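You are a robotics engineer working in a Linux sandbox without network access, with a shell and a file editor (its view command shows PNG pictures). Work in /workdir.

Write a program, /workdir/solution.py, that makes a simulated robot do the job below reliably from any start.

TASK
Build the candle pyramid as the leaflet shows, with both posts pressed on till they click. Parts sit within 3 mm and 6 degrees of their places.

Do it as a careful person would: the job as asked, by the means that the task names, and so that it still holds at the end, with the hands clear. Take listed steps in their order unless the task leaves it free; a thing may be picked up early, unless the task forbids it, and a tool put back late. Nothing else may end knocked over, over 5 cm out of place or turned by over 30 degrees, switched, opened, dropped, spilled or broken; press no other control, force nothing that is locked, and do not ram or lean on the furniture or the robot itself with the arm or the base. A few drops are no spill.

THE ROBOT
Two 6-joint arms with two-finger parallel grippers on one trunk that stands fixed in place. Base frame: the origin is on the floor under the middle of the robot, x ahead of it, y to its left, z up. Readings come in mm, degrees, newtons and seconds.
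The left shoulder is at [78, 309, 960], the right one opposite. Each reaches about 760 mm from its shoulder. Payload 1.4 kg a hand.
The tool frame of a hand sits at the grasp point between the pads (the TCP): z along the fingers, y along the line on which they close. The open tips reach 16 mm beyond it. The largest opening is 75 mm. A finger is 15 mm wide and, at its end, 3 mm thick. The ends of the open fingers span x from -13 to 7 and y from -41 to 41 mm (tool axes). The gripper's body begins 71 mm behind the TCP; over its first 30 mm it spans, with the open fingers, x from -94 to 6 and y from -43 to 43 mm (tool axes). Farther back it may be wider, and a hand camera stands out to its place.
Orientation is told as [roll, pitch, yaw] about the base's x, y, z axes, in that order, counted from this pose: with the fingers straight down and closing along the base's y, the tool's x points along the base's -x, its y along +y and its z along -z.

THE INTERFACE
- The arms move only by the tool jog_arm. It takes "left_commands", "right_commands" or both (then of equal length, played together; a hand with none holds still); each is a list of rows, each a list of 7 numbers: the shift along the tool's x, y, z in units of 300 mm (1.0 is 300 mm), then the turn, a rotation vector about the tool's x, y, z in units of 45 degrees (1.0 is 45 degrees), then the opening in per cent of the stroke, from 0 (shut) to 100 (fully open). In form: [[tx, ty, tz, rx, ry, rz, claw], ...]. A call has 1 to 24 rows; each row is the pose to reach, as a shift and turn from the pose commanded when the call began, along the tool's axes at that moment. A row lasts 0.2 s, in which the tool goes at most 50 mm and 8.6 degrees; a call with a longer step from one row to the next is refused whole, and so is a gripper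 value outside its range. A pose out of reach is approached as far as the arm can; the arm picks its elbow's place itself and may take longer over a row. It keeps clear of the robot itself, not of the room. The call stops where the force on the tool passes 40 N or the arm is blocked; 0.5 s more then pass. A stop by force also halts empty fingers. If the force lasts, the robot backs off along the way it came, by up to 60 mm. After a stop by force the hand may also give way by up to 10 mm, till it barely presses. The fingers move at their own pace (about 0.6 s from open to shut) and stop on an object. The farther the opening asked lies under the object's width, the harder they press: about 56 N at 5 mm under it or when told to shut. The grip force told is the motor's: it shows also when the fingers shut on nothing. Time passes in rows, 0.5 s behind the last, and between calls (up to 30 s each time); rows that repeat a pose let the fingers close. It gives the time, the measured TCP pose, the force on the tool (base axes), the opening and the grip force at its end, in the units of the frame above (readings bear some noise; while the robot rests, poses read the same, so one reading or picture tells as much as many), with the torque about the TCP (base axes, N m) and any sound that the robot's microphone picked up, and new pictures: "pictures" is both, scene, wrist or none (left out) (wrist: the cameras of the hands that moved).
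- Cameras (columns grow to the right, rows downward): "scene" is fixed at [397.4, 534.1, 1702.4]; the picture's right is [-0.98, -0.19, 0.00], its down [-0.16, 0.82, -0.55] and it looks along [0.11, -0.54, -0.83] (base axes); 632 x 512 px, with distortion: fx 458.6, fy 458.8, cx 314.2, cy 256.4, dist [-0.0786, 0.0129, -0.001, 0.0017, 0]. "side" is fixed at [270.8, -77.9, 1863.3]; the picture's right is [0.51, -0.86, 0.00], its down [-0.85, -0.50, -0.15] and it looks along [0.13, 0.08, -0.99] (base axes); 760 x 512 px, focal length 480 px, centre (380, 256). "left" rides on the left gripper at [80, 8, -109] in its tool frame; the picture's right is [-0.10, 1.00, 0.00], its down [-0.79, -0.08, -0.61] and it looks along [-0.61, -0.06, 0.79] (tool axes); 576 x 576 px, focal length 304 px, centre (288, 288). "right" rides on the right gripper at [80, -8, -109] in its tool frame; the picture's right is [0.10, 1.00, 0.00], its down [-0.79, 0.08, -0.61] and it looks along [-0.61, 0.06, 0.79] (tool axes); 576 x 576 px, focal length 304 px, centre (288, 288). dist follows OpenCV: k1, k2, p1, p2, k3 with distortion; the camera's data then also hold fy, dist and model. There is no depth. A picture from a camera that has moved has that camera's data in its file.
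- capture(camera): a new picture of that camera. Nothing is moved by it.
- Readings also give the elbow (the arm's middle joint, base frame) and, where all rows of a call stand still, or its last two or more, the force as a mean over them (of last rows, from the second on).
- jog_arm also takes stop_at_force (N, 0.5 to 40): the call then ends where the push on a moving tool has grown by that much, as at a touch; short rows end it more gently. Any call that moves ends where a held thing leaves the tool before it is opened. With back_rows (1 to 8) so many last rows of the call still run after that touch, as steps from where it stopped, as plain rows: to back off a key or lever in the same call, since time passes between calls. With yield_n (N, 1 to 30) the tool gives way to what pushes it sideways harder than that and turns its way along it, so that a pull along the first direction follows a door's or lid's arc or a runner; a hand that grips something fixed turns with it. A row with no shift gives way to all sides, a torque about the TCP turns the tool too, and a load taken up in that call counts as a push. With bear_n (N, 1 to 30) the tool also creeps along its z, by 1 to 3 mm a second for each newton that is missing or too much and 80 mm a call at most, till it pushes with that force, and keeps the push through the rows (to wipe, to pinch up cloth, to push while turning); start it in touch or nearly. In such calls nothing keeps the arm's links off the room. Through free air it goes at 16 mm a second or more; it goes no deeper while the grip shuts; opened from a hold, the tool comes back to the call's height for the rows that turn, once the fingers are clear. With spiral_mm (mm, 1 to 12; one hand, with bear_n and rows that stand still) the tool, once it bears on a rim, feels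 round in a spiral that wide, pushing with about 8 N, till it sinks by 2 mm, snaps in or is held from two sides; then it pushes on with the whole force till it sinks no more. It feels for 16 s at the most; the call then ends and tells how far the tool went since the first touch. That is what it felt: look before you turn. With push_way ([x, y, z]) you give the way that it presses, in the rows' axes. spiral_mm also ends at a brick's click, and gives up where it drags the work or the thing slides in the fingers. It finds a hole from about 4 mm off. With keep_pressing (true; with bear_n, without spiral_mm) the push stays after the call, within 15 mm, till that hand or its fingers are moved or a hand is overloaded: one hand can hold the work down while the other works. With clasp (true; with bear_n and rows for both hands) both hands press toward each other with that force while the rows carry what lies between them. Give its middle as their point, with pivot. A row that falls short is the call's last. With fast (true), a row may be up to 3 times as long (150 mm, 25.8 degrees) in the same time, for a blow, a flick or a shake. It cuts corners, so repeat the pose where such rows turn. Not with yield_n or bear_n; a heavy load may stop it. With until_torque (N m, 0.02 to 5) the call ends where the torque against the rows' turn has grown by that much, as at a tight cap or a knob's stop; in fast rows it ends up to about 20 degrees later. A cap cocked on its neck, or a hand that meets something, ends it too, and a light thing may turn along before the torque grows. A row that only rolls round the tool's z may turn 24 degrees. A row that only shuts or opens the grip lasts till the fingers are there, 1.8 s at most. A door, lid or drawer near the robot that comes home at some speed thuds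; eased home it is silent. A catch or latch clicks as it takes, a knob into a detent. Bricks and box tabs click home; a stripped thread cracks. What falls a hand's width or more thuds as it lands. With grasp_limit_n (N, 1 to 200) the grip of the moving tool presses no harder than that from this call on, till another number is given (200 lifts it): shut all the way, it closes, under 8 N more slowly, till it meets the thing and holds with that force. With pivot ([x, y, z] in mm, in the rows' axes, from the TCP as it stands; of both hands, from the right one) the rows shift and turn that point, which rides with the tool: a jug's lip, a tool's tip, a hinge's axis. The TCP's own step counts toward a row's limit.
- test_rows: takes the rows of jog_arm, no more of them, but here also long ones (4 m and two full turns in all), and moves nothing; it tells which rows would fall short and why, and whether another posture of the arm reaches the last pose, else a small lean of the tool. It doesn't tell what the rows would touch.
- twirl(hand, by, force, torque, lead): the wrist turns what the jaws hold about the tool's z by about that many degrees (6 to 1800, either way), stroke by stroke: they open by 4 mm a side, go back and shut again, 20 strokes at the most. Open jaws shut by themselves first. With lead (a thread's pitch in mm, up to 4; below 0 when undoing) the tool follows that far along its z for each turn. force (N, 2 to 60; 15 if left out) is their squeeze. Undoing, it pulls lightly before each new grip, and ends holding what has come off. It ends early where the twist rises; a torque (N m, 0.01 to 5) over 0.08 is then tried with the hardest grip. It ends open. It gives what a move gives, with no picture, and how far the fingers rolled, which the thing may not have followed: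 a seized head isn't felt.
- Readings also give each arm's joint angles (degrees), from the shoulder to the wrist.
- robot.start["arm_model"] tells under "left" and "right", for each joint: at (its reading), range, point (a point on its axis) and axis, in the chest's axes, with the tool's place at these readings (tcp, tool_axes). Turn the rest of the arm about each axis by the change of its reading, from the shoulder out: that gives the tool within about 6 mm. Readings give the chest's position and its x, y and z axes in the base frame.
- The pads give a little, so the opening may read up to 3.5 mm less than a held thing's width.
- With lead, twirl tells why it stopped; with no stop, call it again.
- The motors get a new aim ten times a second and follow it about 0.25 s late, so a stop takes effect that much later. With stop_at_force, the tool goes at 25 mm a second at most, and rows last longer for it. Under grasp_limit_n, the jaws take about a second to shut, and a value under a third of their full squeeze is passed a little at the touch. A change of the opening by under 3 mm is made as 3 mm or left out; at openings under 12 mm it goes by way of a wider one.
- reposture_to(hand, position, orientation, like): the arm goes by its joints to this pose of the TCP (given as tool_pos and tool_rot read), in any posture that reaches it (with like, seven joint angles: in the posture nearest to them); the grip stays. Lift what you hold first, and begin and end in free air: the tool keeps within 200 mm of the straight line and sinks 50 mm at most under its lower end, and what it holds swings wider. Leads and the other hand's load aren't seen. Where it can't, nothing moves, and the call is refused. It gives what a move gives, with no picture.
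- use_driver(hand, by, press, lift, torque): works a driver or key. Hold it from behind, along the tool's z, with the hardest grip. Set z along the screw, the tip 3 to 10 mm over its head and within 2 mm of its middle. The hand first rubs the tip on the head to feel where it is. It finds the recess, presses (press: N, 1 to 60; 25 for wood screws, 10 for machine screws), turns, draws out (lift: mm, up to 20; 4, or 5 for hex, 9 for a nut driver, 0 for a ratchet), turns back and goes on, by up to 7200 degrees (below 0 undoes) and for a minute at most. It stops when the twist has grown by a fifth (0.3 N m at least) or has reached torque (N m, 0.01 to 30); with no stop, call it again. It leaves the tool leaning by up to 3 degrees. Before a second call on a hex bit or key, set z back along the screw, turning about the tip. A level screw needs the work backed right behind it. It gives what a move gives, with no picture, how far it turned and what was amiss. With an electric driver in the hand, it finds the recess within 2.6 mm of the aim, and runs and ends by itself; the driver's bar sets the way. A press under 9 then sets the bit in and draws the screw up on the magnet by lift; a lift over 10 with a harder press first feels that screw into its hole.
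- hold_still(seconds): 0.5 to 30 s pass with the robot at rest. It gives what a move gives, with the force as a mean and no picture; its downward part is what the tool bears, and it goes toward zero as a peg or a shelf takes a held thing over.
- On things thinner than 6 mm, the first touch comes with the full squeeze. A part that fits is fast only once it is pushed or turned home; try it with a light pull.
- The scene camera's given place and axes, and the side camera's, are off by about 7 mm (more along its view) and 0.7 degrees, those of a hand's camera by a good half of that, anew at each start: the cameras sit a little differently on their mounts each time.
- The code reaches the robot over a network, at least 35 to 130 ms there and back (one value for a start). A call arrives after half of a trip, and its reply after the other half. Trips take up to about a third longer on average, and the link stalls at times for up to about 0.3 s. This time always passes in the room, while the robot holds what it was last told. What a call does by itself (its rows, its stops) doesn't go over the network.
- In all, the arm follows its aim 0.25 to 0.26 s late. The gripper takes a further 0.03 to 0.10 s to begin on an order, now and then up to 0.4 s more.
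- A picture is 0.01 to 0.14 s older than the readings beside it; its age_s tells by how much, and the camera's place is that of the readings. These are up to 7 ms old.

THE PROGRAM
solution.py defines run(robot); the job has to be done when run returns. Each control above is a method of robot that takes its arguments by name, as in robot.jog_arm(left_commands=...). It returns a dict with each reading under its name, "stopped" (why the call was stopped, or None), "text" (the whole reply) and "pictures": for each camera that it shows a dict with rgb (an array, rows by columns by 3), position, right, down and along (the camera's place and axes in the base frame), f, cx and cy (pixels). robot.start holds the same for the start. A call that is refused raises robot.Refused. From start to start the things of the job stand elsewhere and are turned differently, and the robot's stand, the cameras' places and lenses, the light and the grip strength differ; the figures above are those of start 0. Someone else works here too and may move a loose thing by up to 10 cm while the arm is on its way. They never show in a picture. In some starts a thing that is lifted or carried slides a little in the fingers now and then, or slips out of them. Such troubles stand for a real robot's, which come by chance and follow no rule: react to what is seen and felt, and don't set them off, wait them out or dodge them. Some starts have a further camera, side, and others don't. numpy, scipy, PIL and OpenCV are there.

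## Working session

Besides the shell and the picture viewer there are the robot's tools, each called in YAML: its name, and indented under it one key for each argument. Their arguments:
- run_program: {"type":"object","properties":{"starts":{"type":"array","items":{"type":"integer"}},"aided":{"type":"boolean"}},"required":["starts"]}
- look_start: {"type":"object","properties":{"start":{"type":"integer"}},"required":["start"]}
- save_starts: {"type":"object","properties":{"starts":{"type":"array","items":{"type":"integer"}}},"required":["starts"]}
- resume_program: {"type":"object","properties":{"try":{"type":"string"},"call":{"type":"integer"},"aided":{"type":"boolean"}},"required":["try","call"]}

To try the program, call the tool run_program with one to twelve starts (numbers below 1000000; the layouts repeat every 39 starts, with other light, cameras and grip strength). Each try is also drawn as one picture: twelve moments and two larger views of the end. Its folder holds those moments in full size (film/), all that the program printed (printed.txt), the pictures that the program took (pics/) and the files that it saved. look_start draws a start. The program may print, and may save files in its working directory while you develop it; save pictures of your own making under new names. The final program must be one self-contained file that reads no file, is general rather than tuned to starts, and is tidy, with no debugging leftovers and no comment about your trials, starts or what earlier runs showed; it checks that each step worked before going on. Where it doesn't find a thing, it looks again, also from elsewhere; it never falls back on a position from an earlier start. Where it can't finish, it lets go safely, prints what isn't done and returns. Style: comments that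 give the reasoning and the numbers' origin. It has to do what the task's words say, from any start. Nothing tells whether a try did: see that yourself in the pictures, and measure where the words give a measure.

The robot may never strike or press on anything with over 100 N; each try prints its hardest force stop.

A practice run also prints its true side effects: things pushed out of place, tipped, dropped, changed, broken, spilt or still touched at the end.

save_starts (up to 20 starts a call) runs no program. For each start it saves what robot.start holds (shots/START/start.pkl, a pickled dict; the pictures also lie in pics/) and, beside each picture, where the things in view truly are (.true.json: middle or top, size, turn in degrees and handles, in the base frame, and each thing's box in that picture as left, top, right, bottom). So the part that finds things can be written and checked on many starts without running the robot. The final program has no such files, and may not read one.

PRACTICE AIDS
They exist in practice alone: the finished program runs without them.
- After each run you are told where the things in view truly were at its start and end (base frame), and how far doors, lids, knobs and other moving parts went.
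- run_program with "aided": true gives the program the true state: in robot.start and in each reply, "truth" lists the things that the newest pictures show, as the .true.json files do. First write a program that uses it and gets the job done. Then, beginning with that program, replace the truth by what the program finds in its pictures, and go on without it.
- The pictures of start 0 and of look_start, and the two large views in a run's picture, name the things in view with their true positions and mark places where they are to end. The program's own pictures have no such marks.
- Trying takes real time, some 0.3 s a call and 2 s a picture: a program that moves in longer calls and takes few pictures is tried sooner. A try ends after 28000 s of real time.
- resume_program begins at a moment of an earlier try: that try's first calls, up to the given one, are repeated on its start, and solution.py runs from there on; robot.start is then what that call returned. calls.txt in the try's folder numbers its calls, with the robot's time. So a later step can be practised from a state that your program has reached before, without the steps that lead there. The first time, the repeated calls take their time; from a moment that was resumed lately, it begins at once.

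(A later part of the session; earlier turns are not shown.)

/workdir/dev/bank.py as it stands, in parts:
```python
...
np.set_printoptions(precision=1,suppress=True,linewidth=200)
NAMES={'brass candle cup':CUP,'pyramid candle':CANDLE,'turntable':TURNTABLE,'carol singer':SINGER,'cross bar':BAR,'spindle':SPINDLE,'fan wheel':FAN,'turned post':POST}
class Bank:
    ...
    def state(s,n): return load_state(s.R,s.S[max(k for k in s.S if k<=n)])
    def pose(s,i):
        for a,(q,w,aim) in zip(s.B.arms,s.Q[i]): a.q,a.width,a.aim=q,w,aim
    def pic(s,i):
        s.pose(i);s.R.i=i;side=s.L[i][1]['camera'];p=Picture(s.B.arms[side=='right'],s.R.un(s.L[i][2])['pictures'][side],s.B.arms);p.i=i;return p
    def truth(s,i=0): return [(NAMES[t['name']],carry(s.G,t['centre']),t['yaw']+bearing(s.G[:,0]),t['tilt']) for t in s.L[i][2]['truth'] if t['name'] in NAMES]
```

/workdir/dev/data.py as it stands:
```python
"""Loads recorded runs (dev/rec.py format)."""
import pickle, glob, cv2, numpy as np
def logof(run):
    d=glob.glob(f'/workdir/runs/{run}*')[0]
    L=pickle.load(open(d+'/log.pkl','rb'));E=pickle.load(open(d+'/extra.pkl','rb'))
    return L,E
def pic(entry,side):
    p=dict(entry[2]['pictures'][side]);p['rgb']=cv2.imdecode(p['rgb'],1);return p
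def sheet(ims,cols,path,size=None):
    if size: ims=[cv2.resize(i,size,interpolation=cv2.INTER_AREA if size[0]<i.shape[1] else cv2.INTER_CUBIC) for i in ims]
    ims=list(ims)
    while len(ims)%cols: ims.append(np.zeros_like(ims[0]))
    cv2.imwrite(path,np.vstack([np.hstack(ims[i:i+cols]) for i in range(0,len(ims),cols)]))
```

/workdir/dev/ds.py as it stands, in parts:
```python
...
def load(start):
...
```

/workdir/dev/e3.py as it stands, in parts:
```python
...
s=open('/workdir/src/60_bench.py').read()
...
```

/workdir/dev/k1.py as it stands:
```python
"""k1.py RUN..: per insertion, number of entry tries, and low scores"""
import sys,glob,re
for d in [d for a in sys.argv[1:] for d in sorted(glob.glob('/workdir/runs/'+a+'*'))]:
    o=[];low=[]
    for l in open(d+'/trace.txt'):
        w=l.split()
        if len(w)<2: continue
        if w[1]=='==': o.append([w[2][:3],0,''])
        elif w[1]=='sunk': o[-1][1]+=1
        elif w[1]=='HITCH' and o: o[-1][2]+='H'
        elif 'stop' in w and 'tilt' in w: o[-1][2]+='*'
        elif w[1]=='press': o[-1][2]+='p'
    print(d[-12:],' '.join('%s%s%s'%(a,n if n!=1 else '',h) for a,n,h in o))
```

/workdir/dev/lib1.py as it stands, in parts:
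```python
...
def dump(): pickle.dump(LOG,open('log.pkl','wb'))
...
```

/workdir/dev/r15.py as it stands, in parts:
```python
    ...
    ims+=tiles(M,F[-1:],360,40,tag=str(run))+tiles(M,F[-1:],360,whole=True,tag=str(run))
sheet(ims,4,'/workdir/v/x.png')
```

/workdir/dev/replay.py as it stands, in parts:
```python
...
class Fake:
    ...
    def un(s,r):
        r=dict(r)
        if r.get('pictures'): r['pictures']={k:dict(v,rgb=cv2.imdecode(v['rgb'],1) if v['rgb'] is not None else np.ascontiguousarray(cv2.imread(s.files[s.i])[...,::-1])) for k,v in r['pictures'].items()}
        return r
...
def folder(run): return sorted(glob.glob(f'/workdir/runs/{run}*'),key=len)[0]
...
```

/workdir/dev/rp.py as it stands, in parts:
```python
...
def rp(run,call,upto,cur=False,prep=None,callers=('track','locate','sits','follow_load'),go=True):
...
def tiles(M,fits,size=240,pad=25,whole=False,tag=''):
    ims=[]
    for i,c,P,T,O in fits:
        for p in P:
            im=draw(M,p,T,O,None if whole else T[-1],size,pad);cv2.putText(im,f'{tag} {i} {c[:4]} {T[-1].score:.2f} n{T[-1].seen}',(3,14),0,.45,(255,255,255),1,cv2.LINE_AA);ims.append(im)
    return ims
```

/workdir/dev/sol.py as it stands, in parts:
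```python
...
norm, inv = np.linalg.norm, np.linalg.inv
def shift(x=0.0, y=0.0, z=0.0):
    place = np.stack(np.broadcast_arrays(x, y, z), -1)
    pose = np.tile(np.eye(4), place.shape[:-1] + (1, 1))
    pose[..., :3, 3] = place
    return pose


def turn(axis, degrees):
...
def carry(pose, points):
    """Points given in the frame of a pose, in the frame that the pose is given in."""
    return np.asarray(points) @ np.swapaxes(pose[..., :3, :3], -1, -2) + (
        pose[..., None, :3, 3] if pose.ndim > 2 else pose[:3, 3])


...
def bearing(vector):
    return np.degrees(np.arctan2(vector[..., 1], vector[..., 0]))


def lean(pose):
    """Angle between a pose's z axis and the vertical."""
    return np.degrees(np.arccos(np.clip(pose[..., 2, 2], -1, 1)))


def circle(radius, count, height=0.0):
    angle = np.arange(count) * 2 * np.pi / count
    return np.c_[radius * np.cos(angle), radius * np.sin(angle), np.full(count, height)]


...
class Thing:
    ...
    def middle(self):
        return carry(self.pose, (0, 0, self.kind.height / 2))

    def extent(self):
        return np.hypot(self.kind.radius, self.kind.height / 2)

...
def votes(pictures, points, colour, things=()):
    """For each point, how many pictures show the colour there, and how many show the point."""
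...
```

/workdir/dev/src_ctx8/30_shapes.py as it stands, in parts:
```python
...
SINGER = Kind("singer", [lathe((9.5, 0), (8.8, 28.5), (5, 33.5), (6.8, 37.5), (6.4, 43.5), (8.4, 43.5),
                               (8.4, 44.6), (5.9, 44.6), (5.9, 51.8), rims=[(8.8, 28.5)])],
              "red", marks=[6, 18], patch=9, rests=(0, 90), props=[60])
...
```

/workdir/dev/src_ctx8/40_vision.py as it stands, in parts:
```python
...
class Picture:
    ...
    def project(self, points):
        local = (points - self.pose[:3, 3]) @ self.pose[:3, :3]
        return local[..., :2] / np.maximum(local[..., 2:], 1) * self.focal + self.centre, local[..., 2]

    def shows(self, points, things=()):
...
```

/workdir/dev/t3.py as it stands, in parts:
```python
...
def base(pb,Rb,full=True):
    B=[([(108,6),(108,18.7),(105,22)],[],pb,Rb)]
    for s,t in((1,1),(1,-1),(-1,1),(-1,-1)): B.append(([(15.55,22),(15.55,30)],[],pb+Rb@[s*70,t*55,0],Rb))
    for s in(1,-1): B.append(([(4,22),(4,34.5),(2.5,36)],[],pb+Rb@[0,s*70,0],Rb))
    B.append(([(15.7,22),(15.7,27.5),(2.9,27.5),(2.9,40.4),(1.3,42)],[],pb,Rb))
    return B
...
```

```bash
cd /workdir/dev; python k1.py 036; grep -n "found singer\|HITCH\|plan singer" ../runs/036_start237/trace.txt | cut -c1-120; awk '/== spindle/{f=1} f' ../runs/036_start238/trace.txt | grep -v " stock \| sits \(cu\|ca\|si\)" | cut -c1-110 | head -90
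```

```text
036_start237 cup0*H cup cup cup2 cup tur sin sin sin0H sin0H sin0H sin0H sin0
036_start238 cup cup cup cup tur sin0* sin sin sin can can2H can can can5 posppp pospp bar spiH spiH spi2H spi0H spi0
036_start244 cup cup0* cup0H cup cup cup2 tur sin sin sin can can can can pospp pospp bar spi fan Non0
036_start249 cup0* cup cup cup cup tur sin0* sin sin sin can can can can pospp pospp bar spi fan2 Non0
036_start251 cup cup cup cup tur sin sin sin can can can can pospppp pospppp bar spi fan Non0
036_start253 cup cup cup cup tur sin sin sin0H sin can can can can posppp pospp bar spi fan Non0
036_start259 cup cup cup cup tur sin sin sin can can can can pos posppp bar spi fan Non0
036_start261 cup cup0H cup cup cup tur sin sin sin can can can can pospppp pospp bar spi fan Non0
036_start264 cup cup cup cup tur sin sin sin can can can2 can pospp posppp bar spi fan Non0
036_start266 cup cup cup cup tur sin0* sin sin sin can can can2 can pospp pospppp bar0H bar spi fan Non0
14:70 found singer [445.0 -347.1 773.9] 0.23 0.74
15:70 found singer [333.5 -329.0 774.2] 0.31 0.74
29:120 HITCH the cup is not where it was
185:530 plan singer [333.5 -329.0 774.2] 0.31 0.30
211:563 plan singer [445.0 -347.1 773.9] 0.23 0.92
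238:601 HITCH a singer is missing
260:827 HITCH a singer is missing
282:1036 HITCH a singer is missing
304:1250 HITCH a singer is missing
791 == spindle call 791
791 plan spindle [546.2 -438.5 837.7] 1.32 1.25
791   right tilt 40.00 
798   locate [-2.6 0.7 1.3] 0.68 838.99
801   locate [0.7 2.2 -0.7] 0.72 838.28
802   at [-3.2 2.4 -7.2 -0.3 1.7 -0.3]
803   at [-0.7 -0.2 -1.0 -0.9 0.5 -0.5]
804   width 13.00 13.60
811   load 0.58 [-0.4 -0.4 -0.2 0.5 0.6 -0.3] 1
811   track 0.61 0.61 [-0.5 -0.3 0.1 -0.0 0.1 -0.0]
811   look [-18.6 0.9 176.1 1.0 -0.2 1.9]
815   load 0.58 [-0.0 -0.0 0.0 -0.1 -0.4 0.1] 1
815   track 0.62 0.58 [-0.4 -0.2 0.0 -0.0 0.1 0.0]
815   look [-16.4 0.4 155.5 0.4 0.7 0.9]
818   load 0.61 [-0.0 0.0 0.2 -0.0 -0.2 0.0] 1
818   track 0.60 0.61 [0.1 0.1 -0.1 -0.0 0.0 0.0]
818   look [-4.8 2.6 157.1 0.7 -1.0 -0.1]
819   mouth [-1.9 -1.2 6.8 -0.4 -0.6 -0.8]
820   mouth [2.3 0.6 2.5 -0.5 -0.6 -0.9]
821   sunk [3.8 1.1 -3.6 -0.8 -0.1 -0.8]
822   again [4.1 2.2 -3.9 -0.7 0.0 -0.7]
823   again [5.7 2.3 -4.1 -0.9 0.0 -0.8]
824   relaxed [6.6 1.2 -4.2 -1.0 0.0 -1.0]
826   load 0.65 [-0.0 0.0 0.1 -0.2 0.7 0.1] 1
826   track 0.60 0.66 [-0.0 0.0 -0.0 -0.0 0.0 0.0]
826   look [4.1 1.0 138.6 -1.0 0.7 -1.0]
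829   load 0.47 [3.8 -0.4 -12.1 -0.4 19.4 0.1] 6
829   track 0.56 0.48 [-2.1 -1.0 0.0 -0.4 0.8 0.0]
829   look [22.2 12.1 132.6 -1.0 1.6 0.7]
832 HITCH the right arm stopped: stopped in row 24 (right hand): the arm was blocked; the commanded pose is no
863   turn 0.00 5.35
863   track 0.68
870 == spindle call 870
870 plan spindle [419.2 -232.8 1029.0] 35.14 2.29
870   right tilt 64.00 
875   load 0.33 [-1.4 0.1 -1.2 -0.7 -2.0 1.5] 6
875   track 0.61 0.33 [0.8 0.9 0.2 0.5 -0.4 0.0]
875   look [-20.5 5.1 172.8 6.7 -2.8 1.4]
879   load 0.33 [-0.3 -0.0 0.1 -0.0 -0.3 0.0] 6
879   track 0.59 0.33 [0.4 0.4 0.0 0.3 -0.3 0.0]
879   look [-12.3 0.6 161.2 0.7 -0.2 1.2]
882   load 0.35 [-0.9 -0.1 -2.9 -0.1 0.1 -0.0] 6
882   track 0.60 0.37 [0.5 0.5 0.0 0.2 -0.2 0.0]
882   look [-5.4 -1.9 158.1 0.5 -0.5 0.4]
883   mouth [-0.1 -0.6 9.3 0.3 -0.5 0.2]
884   mouth [-0.5 -0.0 -0.7 -0.1 0.7 0.2]
885   sunk [-0.9 -0.0 -7.4 -0.5 1.6 0.3]
886   again [-0.9 -1.4 -16.4 -0.8 2.6 0.2]
887   relaxed [-0.9 -1.1 -16.7 -0.9 2.7 0.1]
890   load 0.38 [-0.2 0.1 0.7 0.1 0.9 -0.1] 6
890   track 0.58 0.37 [-1.6 -1.7 0.1 -0.8 0.7 -0.0]
890   look [-5.9 -5.7 42.8 -1.6 2.3 0.1]
893   load 0.41 [-0.1 -0.1 0.2 -0.1 -0.0 0.1] 6
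893   track 0.55 0.40 [-0.1 -0.1 0.1 -0.2 0.2 -0.0]
893   look [-5.9 -1.4 32.1 -0.2 0.7 0.2]
896   load 0.25 [-3.7 0.0 -1.1 0.1 1.6 -0.0] 6
896   track 0.57 0.24 [-0.6 -1.5 -0.0 -0.5 0.1 -0.1]
896   look [1.5 13.0 18.6 1.0 0.2 1.4]
896 HITCH the spindle is not to be seen in the hand
928   turn 1.50 3.80
928   track 0.65
939   turn 0 1.72
939   track 0.68
939   sits turntable [-0.0 0.1 0.1] 0.19 0.75 349
939   sits post [-0.3 0.2 -0.4] 0.13 0.68 316
939   sits post [0.0 -0.0 -0.2] 0.20 0.68 350
939   sits bar [0.1 0.1 0.1] 0.23 0.64 393
939 == spindle call 939
939 plan spindle [383.7 -175.9 987.0] 69.42 2.38
939   right tilt 64.00 
945   load 0.29 [1.1 -0.7 -10.7 -1.4 8.6 1.2] 6
945   track 0.56 0.29 [-2.0 -0.1 0.6 0.0 1.1 0.2]
945   look [-59.0 2.0 186.8 4.0 7.8 3.0]
949   load 0.29 [-0.6 -0.0 0.8 -0.1 0.3 0.0] 6
949   track 0.56 0.28 [1.2 0.1 0.1 0.0 -0.3 0.0]
949   look [-8.2 -4.3 161.2 0.5 0.6 1.6]
952   load 0.30 [1.0 -0.2 -10.0 -0.6 -16.7 0.6] 6
952   track 0.55 0.31 [-0.6 0.0 -0.2 0.0 0.3 0.0]
952   look [27.0 -0.6 156.4 1.3 -15.3 2.8]
953   mouth [1.3 1.2 17.2 1.9 -12.4 6.4]
954   mouth [-4.2 -0.8 -4.6 0.1 -9.4 6.9]
955   sunk [-4.6 -2.5 -8.2 -0.2 -8.9 6.9]
956   relaxed [-4.6 -1.7 -8.7 -0.2 -8.9 7.0]
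958   load 0.28 [-0.3 0.1 0.7 0.1 0.7 -0.0] 6
958   track 0.53 0.29 [-0.3 -0.1 -0.0 -0.0 0.1 -0.0]
958   look [-6.0 -2.2 133.9 -0.4 -8.1 7.0]
961   load 0.29 [-0.4 0.0 2.2 0.1 2.2 -0.0] 6
961   track 0.53 0.31 [0.1 0.0 0.0 -0.0 0.1 -0.0]
961   look [-7.6 -1.3 150.2 -0.3 -6.2 6.8]
965   load 0.29 [0.0 0.0 0.3 0.1 0.6 -0.1] 6
```

```bash
cd /workdir; cat src/50_finding.py src/40_vision.py
```

```text
# --------------------------------------------------------------------------------------------
# Calibrating, and finding things
# --------------------------------------------------------------------------------------------

# Middle and half width of each material in (log red/green, log blue/green), the table being grey.
COLOURS = {"brass": ((0.32, -0.88), (0.34, 0.5)), "red": ((1.2, 0.0), (0.55, 0.35)),
           "green": ((-0.5, -0.3), (0.36, 0.25)), "wood": ((0.36, -0.27), (0.2, 0.18)),
           "grey": ((0.0, 0.0), (0.12, 0.12))}
GROUND_LEVEL = (TABLE + TRAY) / 2
GROUND = np.stack(np.broadcast_arrays(*np.ogrid[130:780:3, -620:620:3], GROUND_LEVEL), -1)


def hues(picture, points):
    tones = picture.tone[tuple(picture.project(points)[0].round().astype(int).T[::-1])]
    rgb = (tones / 1000) ** 2 - 3
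    return np.log(rgb[:, ::2] / rgb[:, 1:2])


def balance_colours(arm, pictures, base):
    """Takes the bare table around the base as the camera's grey."""
    points = carry(base.pose, circle(BASE.radius + 14, 120))
    arm.grey = np.median(np.concatenate(
        [hues(each, points[each.shows(points, [base])]) for each in pictures if each.arm is arm]), 0)


def votes(pictures, points, colour, things=()):
    """For each point, how many pictures show the colour there, and how many show the point."""
    middle, width = COLOURS[colour]
    ayes, views = np.zeros((2, len(points)))
    for picture in pictures:
        shown = picture.shows(points, things)
        if shown.any():
            views += shown
            ayes[shown] += norm((hues(picture, points[shown]) - picture.arm.grey - middle) / width, axis=1) < 1
    return ayes, views


def find_mount(arm, pictures):
    """Corrects the camera's place on the hand by where it sees the open fingers' tips. In the
    brightest of several pictures the fingers alone stay dark."""
    left, top, zoom = 130, 200, 4
    tone = np.max([each.tone[top:top + 130, left:-left].mean(2) for each in pictures], 0)
    tone = cv2.resize(tone, None, fx=zoom, fy=zoom, interpolation=cv2.INTER_CUBIC)
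    dark = tone < np.percentile(tone, (5, 60)) @ (0.6, 0.4)
    _, labels, stats, _ = cv2.connectedComponentsWithStats(dark.astype(np.uint8))
    tips = []
    for label in 1 + np.argsort(-stats[1:, cv2.CC_STAT_AREA])[:2]:
        blob = np.argwhere(labels == label)[:, ::-1]
        tips.append(list((blob[blob[:, 1] < blob[:, 1].min() + 3 * zoom].mean(0) + 0.5) / zoom - 0.5))
    tips = (np.array(sorted(tips)) + (left, top) - pictures[0].centre) / pictures[0].focal

    def misses(step):
        local = carry(inv(shift(*step) @ arm.given_mount), [(5.5, -39.3, 15.3), (5.5, 39.3, 15.3)])
        return (local[:, :2] / local[:, 2:] - tips).ravel()
    arm.mount = shift(*least_squares(misses, np.zeros(3)).x) @ arm.given_mount


def calibrate(arms, sightings, base):
    """Fits the joints' errors, the trunk's pose and the base's place to the poses in which the
    cameras saw the base. The table is level, and its height is TABLE, by definition.
    Returns each sighting's misfit, in units of its expected error."""
    mounts, start = [arm.mount for arm in arms], base.pose
    # Expected values and their spread. The task tells of 2 to 6 degrees in all at the hand, and of
    # 0.4 degrees for a camera; the arms' weight leans the trunk by about a degree.
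    usual = np.r_[[*np.zeros(6), *SAG, 0, 0, 0] * 2, 0, 0, 0, 0, -0.9, 0, 0, 0, 0]
    sigmas = np.r_[[*[3] * 6, *[0.4] * 6] * 2, 30, 30, 8, 0.3, 0.4, 3, 200, 200, 30]
    typical = angles(1, hand_pose(([250, 250, 450, 450], [100, 400, 100, 400], 790), 0, 10))

    def misses(values):
        trunk = nudged(np.eye(4), values[24:30], np.array([0, 0, 960]))
        for arm, mount, own in zip(arms, mounts, values[:24].reshape(2, 12)):
            arm.flaws, arm.trunk = own[:9], trunk
            arm.mount = nudged(mount, np.r_[0, 0, 0, own[9:]], np.zeros(3))
        base.pose = shift(*values[-3:-1]) @ start @ turn("z", values[-1])
        # A sighting is good to about 0.7 mm and 0.15 degrees, the gears' play included.
        errors = np.ravel([gap(picture.reckoned() @ seen, base.pose, base.pose[:3, 3])
                           / ([0.7] * 3 + [0.15] * 3) for picture, seen in sightings])
        # The fingertips lie within some mm of their readings; this ties the frame to the robot's.
        strays = [(arm.links(typical)[2] - links(arm.sign, typical)[2])[:, :2, 3] for arm in arms]
        return np.r_[errors / (1 + (errors / 3) ** 2) ** 0.25, np.ravel(strays) / 8,
                     (values - usual) / sigmas]
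    best = least_squares(misses, usual, x_scale=sigmas).x
    return norm(misses(best)[:6 * len(sightings)].reshape(-1, 6), axis=1) / np.sqrt(6)


def rest_poses(kind, tilt, place):
    """The ways in which a thing may lie at a lean with its marks over a place."""
    yaws = np.arange(0, 360, 15) if tilt else np.arange(0, kind.period or 1, 340 / kind.radius)
    poses = turn("z", yaws) @ turn("y", tilt)
    poses[:, :3, 3] = place - carry(poses, [(0, 0, np.mean(kind.marks))])[:, 0]
    poses[:, 2, 3] = place[2] + kind.rise(tilt)
    return poses


def resting(thing, across=6, up=2, tilt=None):
    """The mover for a thing that rests on the ground; one that stands is close to level."""
    tilt = tilt or (1.5 if lean(thing.pose) < 5 else 12)
    return [thing], shift(*thing.middle()), (across, across, up, tilt, tilt, 10)


def candidates(pictures, kind, ground, count):
    """Places on the ground over which the pictures agree on the kind's colour: so many of the best
    for a thing that stands, then those for one that lies flat."""
    places = []
    for marks in [kind.marks] + [[kind.rise(tilt)] for tilt in kind.rests if 85 < tilt < 95]:
        ayes, views = np.mean([votes(pictures, ground.reshape(-1, 3) + (0, 0, mark), kind.colour)
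                               for mark in marks], 0)
        share = (ayes / (views + 0.5)).reshape(GROUND.shape[:2])
        # A patch of the right size stands out from its surroundings; a cloth of that colour doesn't.
        share = (cv2.GaussianBlur(share, (0, 0), kind.patch / 5)
                 - cv2.GaussianBlur(share, (0, 0), kind.patch * 0.8))
        peaks = (share == cv2.dilate(share, np.ones((11, 11)))) & (share > 0.04)
        places += list(ground[peaks][np.argsort(-share[peaks])][:count])
    return places


def sight_base(picture, guess=None):
    """The base's pose as one picture shows it, though the camera may be 7 degrees off."""
    best = Thing(BASE, None)
    for place in candidates([picture], BASE, GROUND, 10) if guess is None else [None]:
        tries = [Thing(BASE, pose) for pose in ([guess] if place is None else
                                                rest_poses(BASE, 0, np.r_[place[:2], TABLE])[::4])]
        for thing in sorted(tries, key=lambda thing: -snap([picture], thing, []))[:2]:
            fit([picture], [thing], [resting(thing, 30, 30, 6)], [], (8, 6, 5, 4, 3, 2, 1.5, 1, 1))
            thing.score *= min(thing.seen / 350, 1)
            best = max(best, thing, key=lambda thing: thing.score)
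        if best.score > 0.55:
            break
    return best


def plausible(pictures, thing, others):
    """1 if a thing shows its colour and has table or tray around it, as folds of cloth have not."""
    patch = np.concatenate([circle(thing.kind.patch, 12, mark) for mark in thing.kind.marks])
    ayes, views = votes(pictures, carry(thing.pose, patch), thing.kind.colour, others)
    around = circle(thing.extent() + 10, 24, GROUND_LEVEL) + thing.middle() * (1, 1, 0)
    bare, seen = np.sum([votes(pictures, around, colour, [thing, *others]) for colour in ("grey", "wood")], (0, 2))
    return min(ayes.sum() / (views.sum() + 1) / 0.2, 1) * min((2 * bare + 4) / (seen + 4) / 0.75, 1) ** 2


def refine(pictures, thing, others):
    """Fits a resting thing to pictures whose cameras may each be a little off."""
    pictures = [copy(picture) for picture in pictures]
    cameras = [([each], each.pose, (1, 1, 0.5, 0.1, 0.1, 0.1)) for each in pictures] * (len(pictures) > 1)
    fit(pictures, [thing], [resting(thing), *cameras], others)


def nearest(pictures, point, others):
    """The four closest pictures that show a point."""
    return sorted((each for each in pictures if each.shows(point[None], others)[0]),
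                  key=lambda each: norm(each.pose[:3, 3] - point))[:4]


def recognise(pictures, kind, place, others, hunch=None):
    """The best reading of what the nearest pictures show at a place as a thing of this kind.
    hunch is the pose in which other pictures seemed to show it."""
    pictures = nearest(pictures, place + (0, 0, np.mean(kind.marks)), others)
    best, levels = Thing(kind, shift(*place)), (TABLE - GROUND_LEVEL, TRAY - GROUND_LEVEL)
    for tilt in (*kind.rests, *kind.props) if pictures else []:
        hiding = others + [Thing(HOLDERS[kind], shift(*place[:2], TRAY))
                           for _ in range(kind in HOLDERS and not tilt)]
        tries = [Thing(kind, pose) for pose in rest_poses(kind, tilt, place)]
        tries = sorted(tries, key=lambda thing: -snap(pictures, thing, hiding, 7, levels))[:3]
        for thing in tries + [Thing(kind, hunch)] * (hunch is not None and not tilt):
            refine(pictures, thing, hiding)
            thing.score *= min(thing.seen / 150, 1) * plausible(pictures, thing, hiding)
            # Even with one side up on a tray's edge, a small thing leans by over 17 degrees.
            if thing.score > best.score and not tilt > 17 > lean(thing.pose):
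                best = thing
        if best.score > 0.55 and not tilt:
            break
    return best


# --------------------------------------------------------------------------------------------
# Pictures, and fitting outlines to them
# --------------------------------------------------------------------------------------------

def sample(image, pixels):
    """Values between the pixels of an image that is stored in thousandths."""
    return cv2.remap(image, pixels.astype(np.float32), None, cv2.INTER_LINEAR,
                     borderMode=cv2.BORDER_REPLICATE) * np.float32(1e-3)


class Picture:
    """A hand camera's picture. Its pose starts as the arm's calibration has it."""

    def __init__(self, arm, raw, arms):
        self.arm, self.focal = arm, raw["f"]
        self.centre = np.array([raw["cx"], raw["cy"]]) - 0.5
        self.postures = {each: (each.q.copy(), each.width) for each in arms}
        # The square root evens out the contrast of edges in light and in shadow.
        tone = cv2.GaussianBlur(np.sqrt(raw["rgb"].astype(np.float32) + 4), (0, 0), 0.6)
        across, down = (cv2.Sobel(tone, -1, *order) / 8 for order in ((1, 0), (0, 1)))
        # Edge strength with its doubled direction, so that both polarities count alike.
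        grain = cv2.GaussianBlur(np.dstack([(across ** 2 - down ** 2).sum(2),
                                            (2 * across * down).sum(2)]), (0, 0), 0.8)
        grain /= norm(grain, axis=2, keepdims=True) + 0.06
        self.tone, self.grain = np.int16(1000 * tone), np.int16(1000 * grain)
        self.refresh()

    def reckoned(self):
        return self.arm.links(self.postures[self.arm][0])[2] @ self.arm.mount

    def refresh(self):
        """Takes over the latest calibration, and masks what the arms cover."""
        self.pose = self.reckoned()
        self.masked = np.zeros(self.tone.shape[:2], np.uint8)
        for arm, posture in self.postures.items():
            for centres, radii in arm_spheres(arm, *posture)[:4 if arm is self.arm else None]:
                corners = (centres[:, None] + (1.25 * radii + 1.2)[:, None, None]
                           * (circle(1, 8) @ self.pose[:3, :3].T)).reshape(-1, 3)
                pixels, depths = self.project(corners)
                if (depths > 15).sum() > 2:
                    hull = cv2.convexHull(pixels[depths > 15].round().astype(np.int32))
                    cv2.fillConvexPoly(self.masked, hull, 1)

    def project(self, points):
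        local = (points - self.pose[:3, 3]) @ self.pose[:3, :3]
        return local[..., :2] / np.maximum(local[..., 2:], 1) * self.focal + self.centre, local[..., 2]

    def shows(self, points, things=()):
        pixels, depths = self.project(points)
        shown = (depths > 30) & ((pixels > 4) & (pixels < len(self.tone) - 5)).all(1)
        shown[shown] = self.masked[tuple(pixels[shown].round().astype(int).T[::-1])] == 0
        shown &= ~behind_slab(points, self.pose[:3, 3], 6)
        for thing in things:
            shown[shown] = ~thing.hides(points[shown], self.pose[:3, 3])
        return shown

    def edges(self, thing, others):
        """A thing's visible edge points: places, pixels, normals in the picture, and the rates at
        which a shift in space moves them along these normals."""
        eye = self.pose[:3, 3]
        points, tangents = thing.kind.outline(carry(inv(thing.pose), eye))
        points, tangents = carry(thing.pose, points), tangents @ thing.pose[:3, :3].T
        way = (thing.middle() - eye) / norm(thing.middle() - eye)
        shown = self.shows(points, [thing] + [
            other for other in others if other is not thing
            and norm(np.cross(other.middle() - eye, way)) < other.extent() + thing.extent()])
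        points, tangents = points[shown], tangents[shown]
        pixels, depths = self.project(points)
        planes = np.cross(points - eye, tangents)
        planes /= norm(planes @ self.pose[:3, :2], axis=1, keepdims=True) + 1e-9
        return points, pixels, planes @ self.pose[:3, :2], planes * self.focal / depths[:, None]

    def search(self, pixels, normals, spread):
        """For each point the offset of the likeliest edge along its normal, and its weight."""
        offsets = np.arange(-int(5 * spread + 4), int(5 * spread + 5)) / 2
        line = pixels[:, None] + normals[:, None] * offsets[:, None]
        sideways = normals[:, None, ::-1] * [1, -1]
        tones = sum(sample(self.tone, line + side * sideways) for side in (-1, 0, 1)) / 3
        slopes = norm(tones[:, 3:] - tones[:, :-3], axis=2) / 1.5
        before, slope, after = slopes[:, :-2], slopes[:, 1:-1], slopes[:, 2:]
        peak = (slope >= before) & (slope > after)
        places = offsets[2:-3] + 0.25 + 0.25 * peak * (before - after) / np.minimum(
            before - 2 * slope + after, -1e-6)
        best = np.arange(len(pixels)), (peak * slope * np.exp(-0.5 * (places / spread) ** 2)).argmax(1)
        strength = (peak * slope)[best] ** 2
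        return places[best], strength / (strength + 0.25)


def fit(pictures, things, movers, others, spreads=(3, 2, 1.5, 1, 1)):
    """Moves things and cameras till the things' outlines lie on the pictures' edges.

    Each mover is (members, frame, sigmas): its members move as one, and sigmas say how far it may
    be off along and about the frame's axes. Each thing is told how many points of its outline
    were seen, and as its score the share of them that meet an edge: 0.5 to 0.8 in a true fit."""
    prior = np.concatenate([sigmas for _, _, sigmas in movers]).astype(float) ** -2
    frames, total = [frame for _, frame, _ in movers], np.zeros(len(prior))
    for spread in spreads:
        rows, offsets, weights, owners = [], [], [], []
        for picture in pictures:
            for number, thing in enumerate(things):
                points, pixels, normals, rates = picture.edges(thing, others)
                if len(points):
                    offset, weight = picture.search(pixels, normals, spread)
                    rows.append(np.hstack([
                        ((thing in members) - (picture in members)) * np.c_[
                            rates @ frame[:3, :3],
                            np.radians(np.cross(points - frame[:3, 3], rates)) @ frame[:3, :3]]
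                        for (members, _, _), frame in zip(movers, frames)]))
                    offsets, weights, owners = [*offsets, offset], [*weights, weight], [
                        *owners, np.full(len(points), number)]
        if not rows:
            for thing in things:
                thing.score, thing.seen = 0.0, 0
            return
        rows, offsets, weights, owners = map(np.concatenate, (rows, offsets, weights, owners))
        step = np.zeros(len(prior))
        for _ in range(5):
            trust = weights / (1 + ((offsets - rows @ step) / (0.4 * spread)) ** 2) / spread ** 2
            step = np.linalg.solve(rows.T @ (rows * trust[:, None]) + np.diag(prior),
                                   rows.T @ (trust * offsets) - prior * total)
        total += step
        for index, (members, _, _) in enumerate(movers):
            moved = frames[index] @ nudged(np.eye(4), step[6 * index:6 * index + 6], np.zeros(3))
            for member in members:
                member.pose = moved @ inv(frames[index]) @ member.pose
            frames[index] = moved
    hits = weights * (abs(offsets - rows @ step) < 0.8)
    for number, thing in enumerate(things):
        thing.seen = (owners == number).sum()
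        thing.score = hits[owners == number].sum() / (thing.seen + 10)


def snap(pictures, thing, others, steps=8, levels=(0,), plane=np.eye(4)):
    """Shifts a thing over the ground, or another plane, to where its outline best meets edges of
    the same direction. This reaches farther than fit(). Returns the mean agreement."""
    views = [(picture, *picture.edges(thing, others)[1:]) for picture in pictures]
    nearest = min(norm(picture.pose[:3, 3] - thing.middle()) for picture in pictures)
    shifts = np.arange(-steps, steps + 1) * nearest / 180
    grid = np.stack(np.meshgrid(shifts, shifts, levels), -1).reshape(-1, 3) @ plane[:3, :3].T
    votes, count = np.zeros(len(grid)), 10
    for picture, pixels, normals, _ in views:
        if len(pixels):
            moves = picture.project(thing.middle() + grid)[0] - picture.project(thing.middle())[0]
            doubled = np.c_[normals[:, 0] ** 2 - normals[:, 1] ** 2, 2 * normals.prod(1)]
            alike = (sample(picture.grain, pixels + moves[:, None]) * doubled).sum(2)
            votes, count = votes + np.maximum(alike, 0).sum(1), count + len(pixels)
    best = np.argmax(votes - 1e-3 * norm(grid, axis=1))
    thing.pose = shift(*grid[best]) @ thing.pose
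    return votes[best] / count
```

```bash
cd /workdir/dev; cat > r16.py <<'E'
from bank import *
K=Bank('036_start237');print([t for t in K.L[0][2]['truth'] if t['name']=='carol singer'])
t=[t for t in K.truth(0) if t[0] is SINGER and t[3]>10][0];print(t)
B=K.B=K.state(601)
ims=[]
for i in K.caps:
    if i<70 or 601<i<830:
        p=K.pic(i);px,d=p.project(t[1][None])
        if p.shows(t[1][None])[0] and d[0]<420:
            x,y=px[0].astype(int);im=cv2.copyMakeBorder(K.R.un(K.L[i][2])['pictures'][p.arm.side]['rgb'],60,60,60,60,0)[y:y+120,x:x+120,::-1]
            im=cv2.resize(im[::-1,::-1],(240,240),interpolation=cv2.INTER_CUBIC);cv2.putText(im,'%d %.0f %d'%(i,d[0],p.shows(t[1][None],B.things)[0]),(3,14),0,.5,(255,255,255),1);ims.append(im)
print(len(ims));sheet(ims[:18],6,'/workdir/v/x.png')
E
python r16.py
```

```text
[{'name': 'carol singer', 'centre': [537.0, -406.0, 759.0], 'size': [19.0, 19.0, 52.0], 'yaw': 10.0, 'tilt': 66, 'foot_top_z': [737.0, 781.0]}, {'name': 'carol singer', 'centre': [335.0, -328.0, 775.0], 'size': [19.0, 19.0, 52.0], 'yaw': -153.0, 'tilt': 0, 'foot_top_z': [749.0, 801.0]}, {'name': 'carol singer', 'centre': [446.0, -346.0, 775.0], 'size': [19.0, 19.0, 52.0], 'yaw': 134.0, 'tilt': 0, 'foot_top_z': [749.0, 801.0]}]
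(<sol.Kind object at 0x7fe54650c050>, array([ 535.5, -405.1,  759. ]), np.float64(10.206880279328324), 66)
30
```

View /workdir/v/x.png

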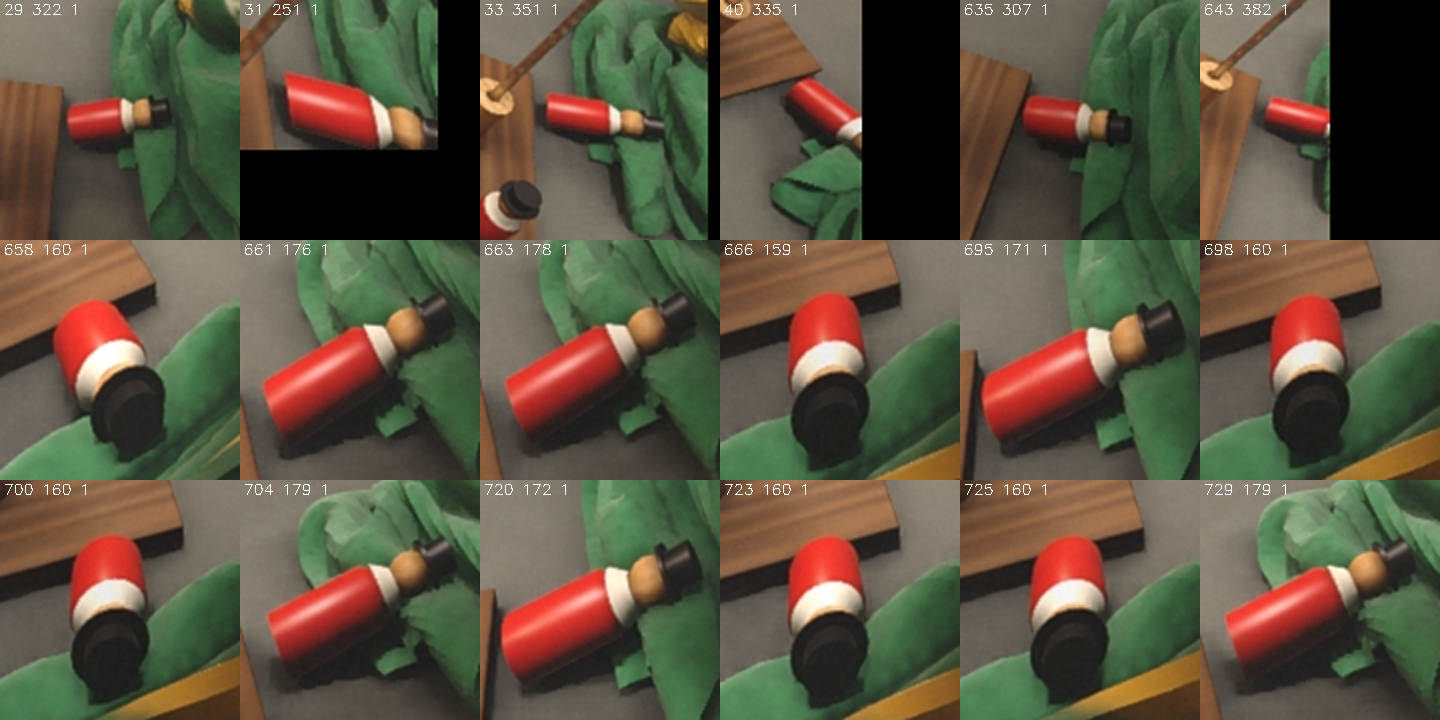

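```bash
cd /workdir/dev; cat replay.py | head -40; cat > q1.py <<'E'
"""q1.py RUN..: all recognition trials of the survey with raw score and plausibility parts"""
from rp import *
import sol
NAMES={'brass candle cup':'cup','pyramid candle':'candle','turntable':'turntable','carol singer':'singer','cross bar':'bar','spindle':'spindle','fan wheel':'fan'}
for run in sys.argv[1:]:
    rows=[]
    def prep(M):
        if not hasattr(M,'pl0'): M.pl0=M.plausible
        def pl(pictures,thing,others):
            patch=np.concatenate([M.circle(thing.kind.patch,12,m) for m in thing.kind.marks])
            ayes,views=M.votes(pictures,M.carry(thing.pose,patch),thing.kind.colour,others)
            around=M.circle(thing.extent()+10,24,M.GROUND_LEVEL)+thing.middle()*(1,1,0)
            v=[M.votes(pictures,around,c,[thing,*others]) for c in('grey','wood',thing.kind.colour)]
            rows.append((M.R.i,thing.kind.name,thing.middle(),M.lean(thing.pose),thing.score,thing.seen,ayes.sum()/(views.sum()+1),v[0][0].sum()+v[1][0].sum(),v[2][0].sum(),v[0][1].sum(),len(pictures),min(np.linalg.norm(p.pose[:3,3]-thing.middle()) for p in pictures)))
            return M.pl0(pictures,thing,others)
        M.plausible=pl
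    S=pickle.load(open(folder(run)+'/states.pkl','rb'))
    M=rp(run,0,min(S)+1,prep=prep,callers=())
    T=M.L[0][2]['truth'];tb=[t for t in T if t['name']=='pyramid base'][0];y=tb['yaw']+90;y+=round((M.bearing(M.B.base.pose[:,0])-y)/180)*180
    G=M.B.base.pose@np.linalg.inv(M.shift(*tb['centre'][:2],740)@M.turn('z',y))
    truth=[(NAMES[t['name']],M.carry(G,t['centre']),t['tilt']) for t in T if t['name'] in NAMES]+[('post',t.middle(),0) for t in M.B.things if t.kind.name=='post']
    pickle.dump((rows,truth),open('/tmp/q1_%s.pkl'%run,'wb'));print(run,len(rows),flush=True)
E
R=$(ls ../runs | grep "^03[56]_"); (python q1.py $(echo "$R" | sed -n '1~2p') > /tmp/q1a.txt 2>&1 &  python q1.py $(echo "$R" | sed -n '2~2p') > /tmp/q1b.txt 2>&1; wait); cat /tmp/q1a.txt /tmp/q1b.txt
```

```text
"""replay(run, path=None): runs a solution offline on a recorded log. Returns module namespace; FITS holds (call, caller, pictures, things, others)."""
import pickle,glob,cv2,numpy as np,sys,copy,traceback,types,os
from data import sheet
class End(BaseException): pass
def files(L,d):
    if not d: return {}
    C=[i for i,(n,k,r) in enumerate(L) if n=='capture' and k['camera']!='scene' and 'refused' not in r]
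    F=sorted((f for f in glob.glob(d+'/pics/*.png') if f.endswith(('left.png','right.png')) and int(os.path.basename(f).split('_')[0])>0),key=lambda f:int(os.path.basename(f).split('_')[0]))
    assert len(F)>=len(C),(len(F),len(C))
    M=dict(zip(C[::-1],F[::-1]));assert all(f.endswith(L[i][1]['camera']+'.png') for i,f in M.items());return M
class Fake:
    class Refused(Exception): pass
    def __init__(s,L,upto,dir=None,off=0):
        s.dir,s.off=dir,off;s.L=L;s.files=files(L,dir);s.i=0;s.upto=upto;s.start=s.un(L[0][2]);s.log=[0];s.hook=None
    def un(s,r):
        r=dict(r)
        if r.get('pictures'): r['pictures']={k:dict(v,rgb=cv2.imdecode(v['rgb'],1) if v['rgb'] is not None else np.ascontiguousarray(cv2.imread(s.files[s.i])[...,::-1])) for k,v in r['pictures'].items()}
        return r
    def __getattr__(s,n):
        def f(**kw):
            s.i+=1;s.log.append(0)
            if s.i>=len(s.L) or s.i>s.upto: raise End('end of log')
            if s.L[s.i][0]!=n: raise End(f'diverged at {s.i}: {n} vs {s.L[s.i][0]}')
            if 'refused' in s.L[s.i][2]: raise s.Refused(s.L[s.i][2]['refused'])
            return s.un(s.L[s.i][2])
        return f
def folder(run): return sorted(glob.glob(f'/workdir/runs/{run}*'),key=len)[0]
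def replay(run,path=None,upto=1e9,prep=None,callers=('track','locate','seat','put_down')):
    d=folder(run);L=pickle.load(open(d+'/log.pkl','rb'));M=types.ModuleType('m')
    path=path or (d+'/solution.py' if os.path.exists(d+'/solution.py') else '/workdir/solution.py')
    exec(compile(open(path).read(),path,'exec'),M.__dict__);M.L=L;M.R=R=Fake(L,upto);M.FITS=[];f0=M.fit
    M.save_state=lambda *a,**k:None
    def fit(pictures,things,movers,others,*a,**k):
        r=f0(pictures,things,movers,others,*a,**k);c=sys._getframe(1).f_code.co_name
        if callers is None or c in callers: M.FITS.append((R.i,c,[copy.copy(p) for p in pictures],[copy.copy(t) for t in things],[copy.copy(t) for t in others if t not in things]))
        return r
    M.fit=fit
    if prep: prep(M)
    try: M._run(R)
    except End as e: print(e)
Still running in the background as job /tmp/bash_jobs.1000/231def2e14d8 (pid 20230).
```

```bash
cd /workdir/dev; cat /tmp/q1a.txt /tmp/q1b.txt; cat > r17.py <<'E'
from rp import *
from data import sheet
M=rp('036_start238',791,897,callers=('track',))
F=[f for f in M.FITS if f[3][-1].kind.name=='spindle']
print([f[0] for f in F])
ims=[]
for f in F:
    if f[0] in(826,829,875,893,896): ims+=tiles(M,[f],380,30)
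sheet(ims,4,'/workdir/v/x.png')
for i in (804,826,829,832,875,893,896):
    print(i,[(t['centre'],t['tilt']) for t in M.L[i][2].get('truth',[]) if t['name'] in('spindle',)])
E
python r17.py
```

```text
035_start169 169
035_start178 361
035_start197 317
035_start223 82
036_start237 452
035_start172 54
035_start180 185
035_start213 277
035_start232 30
036_start238 97
036_start249 118
[811, 815, 818, 826, 829, 875, 879, 882, 890, 893, 896]
804 [([551.0, -435.0, 840.0], 1)]
826 [([471.0, -85.0, 1017.0], 0)]
829 [([489.0, -76.0, 1015.0], 13)]
832 [([488.0, -77.0, 1015.0], 12)]
875 [([421.0, -114.0, 1058.0], 28)]
893 [([442.0, -106.0, 918.0], 33)]
896 [([436.0, -106.0, 914.0], 50)]
```

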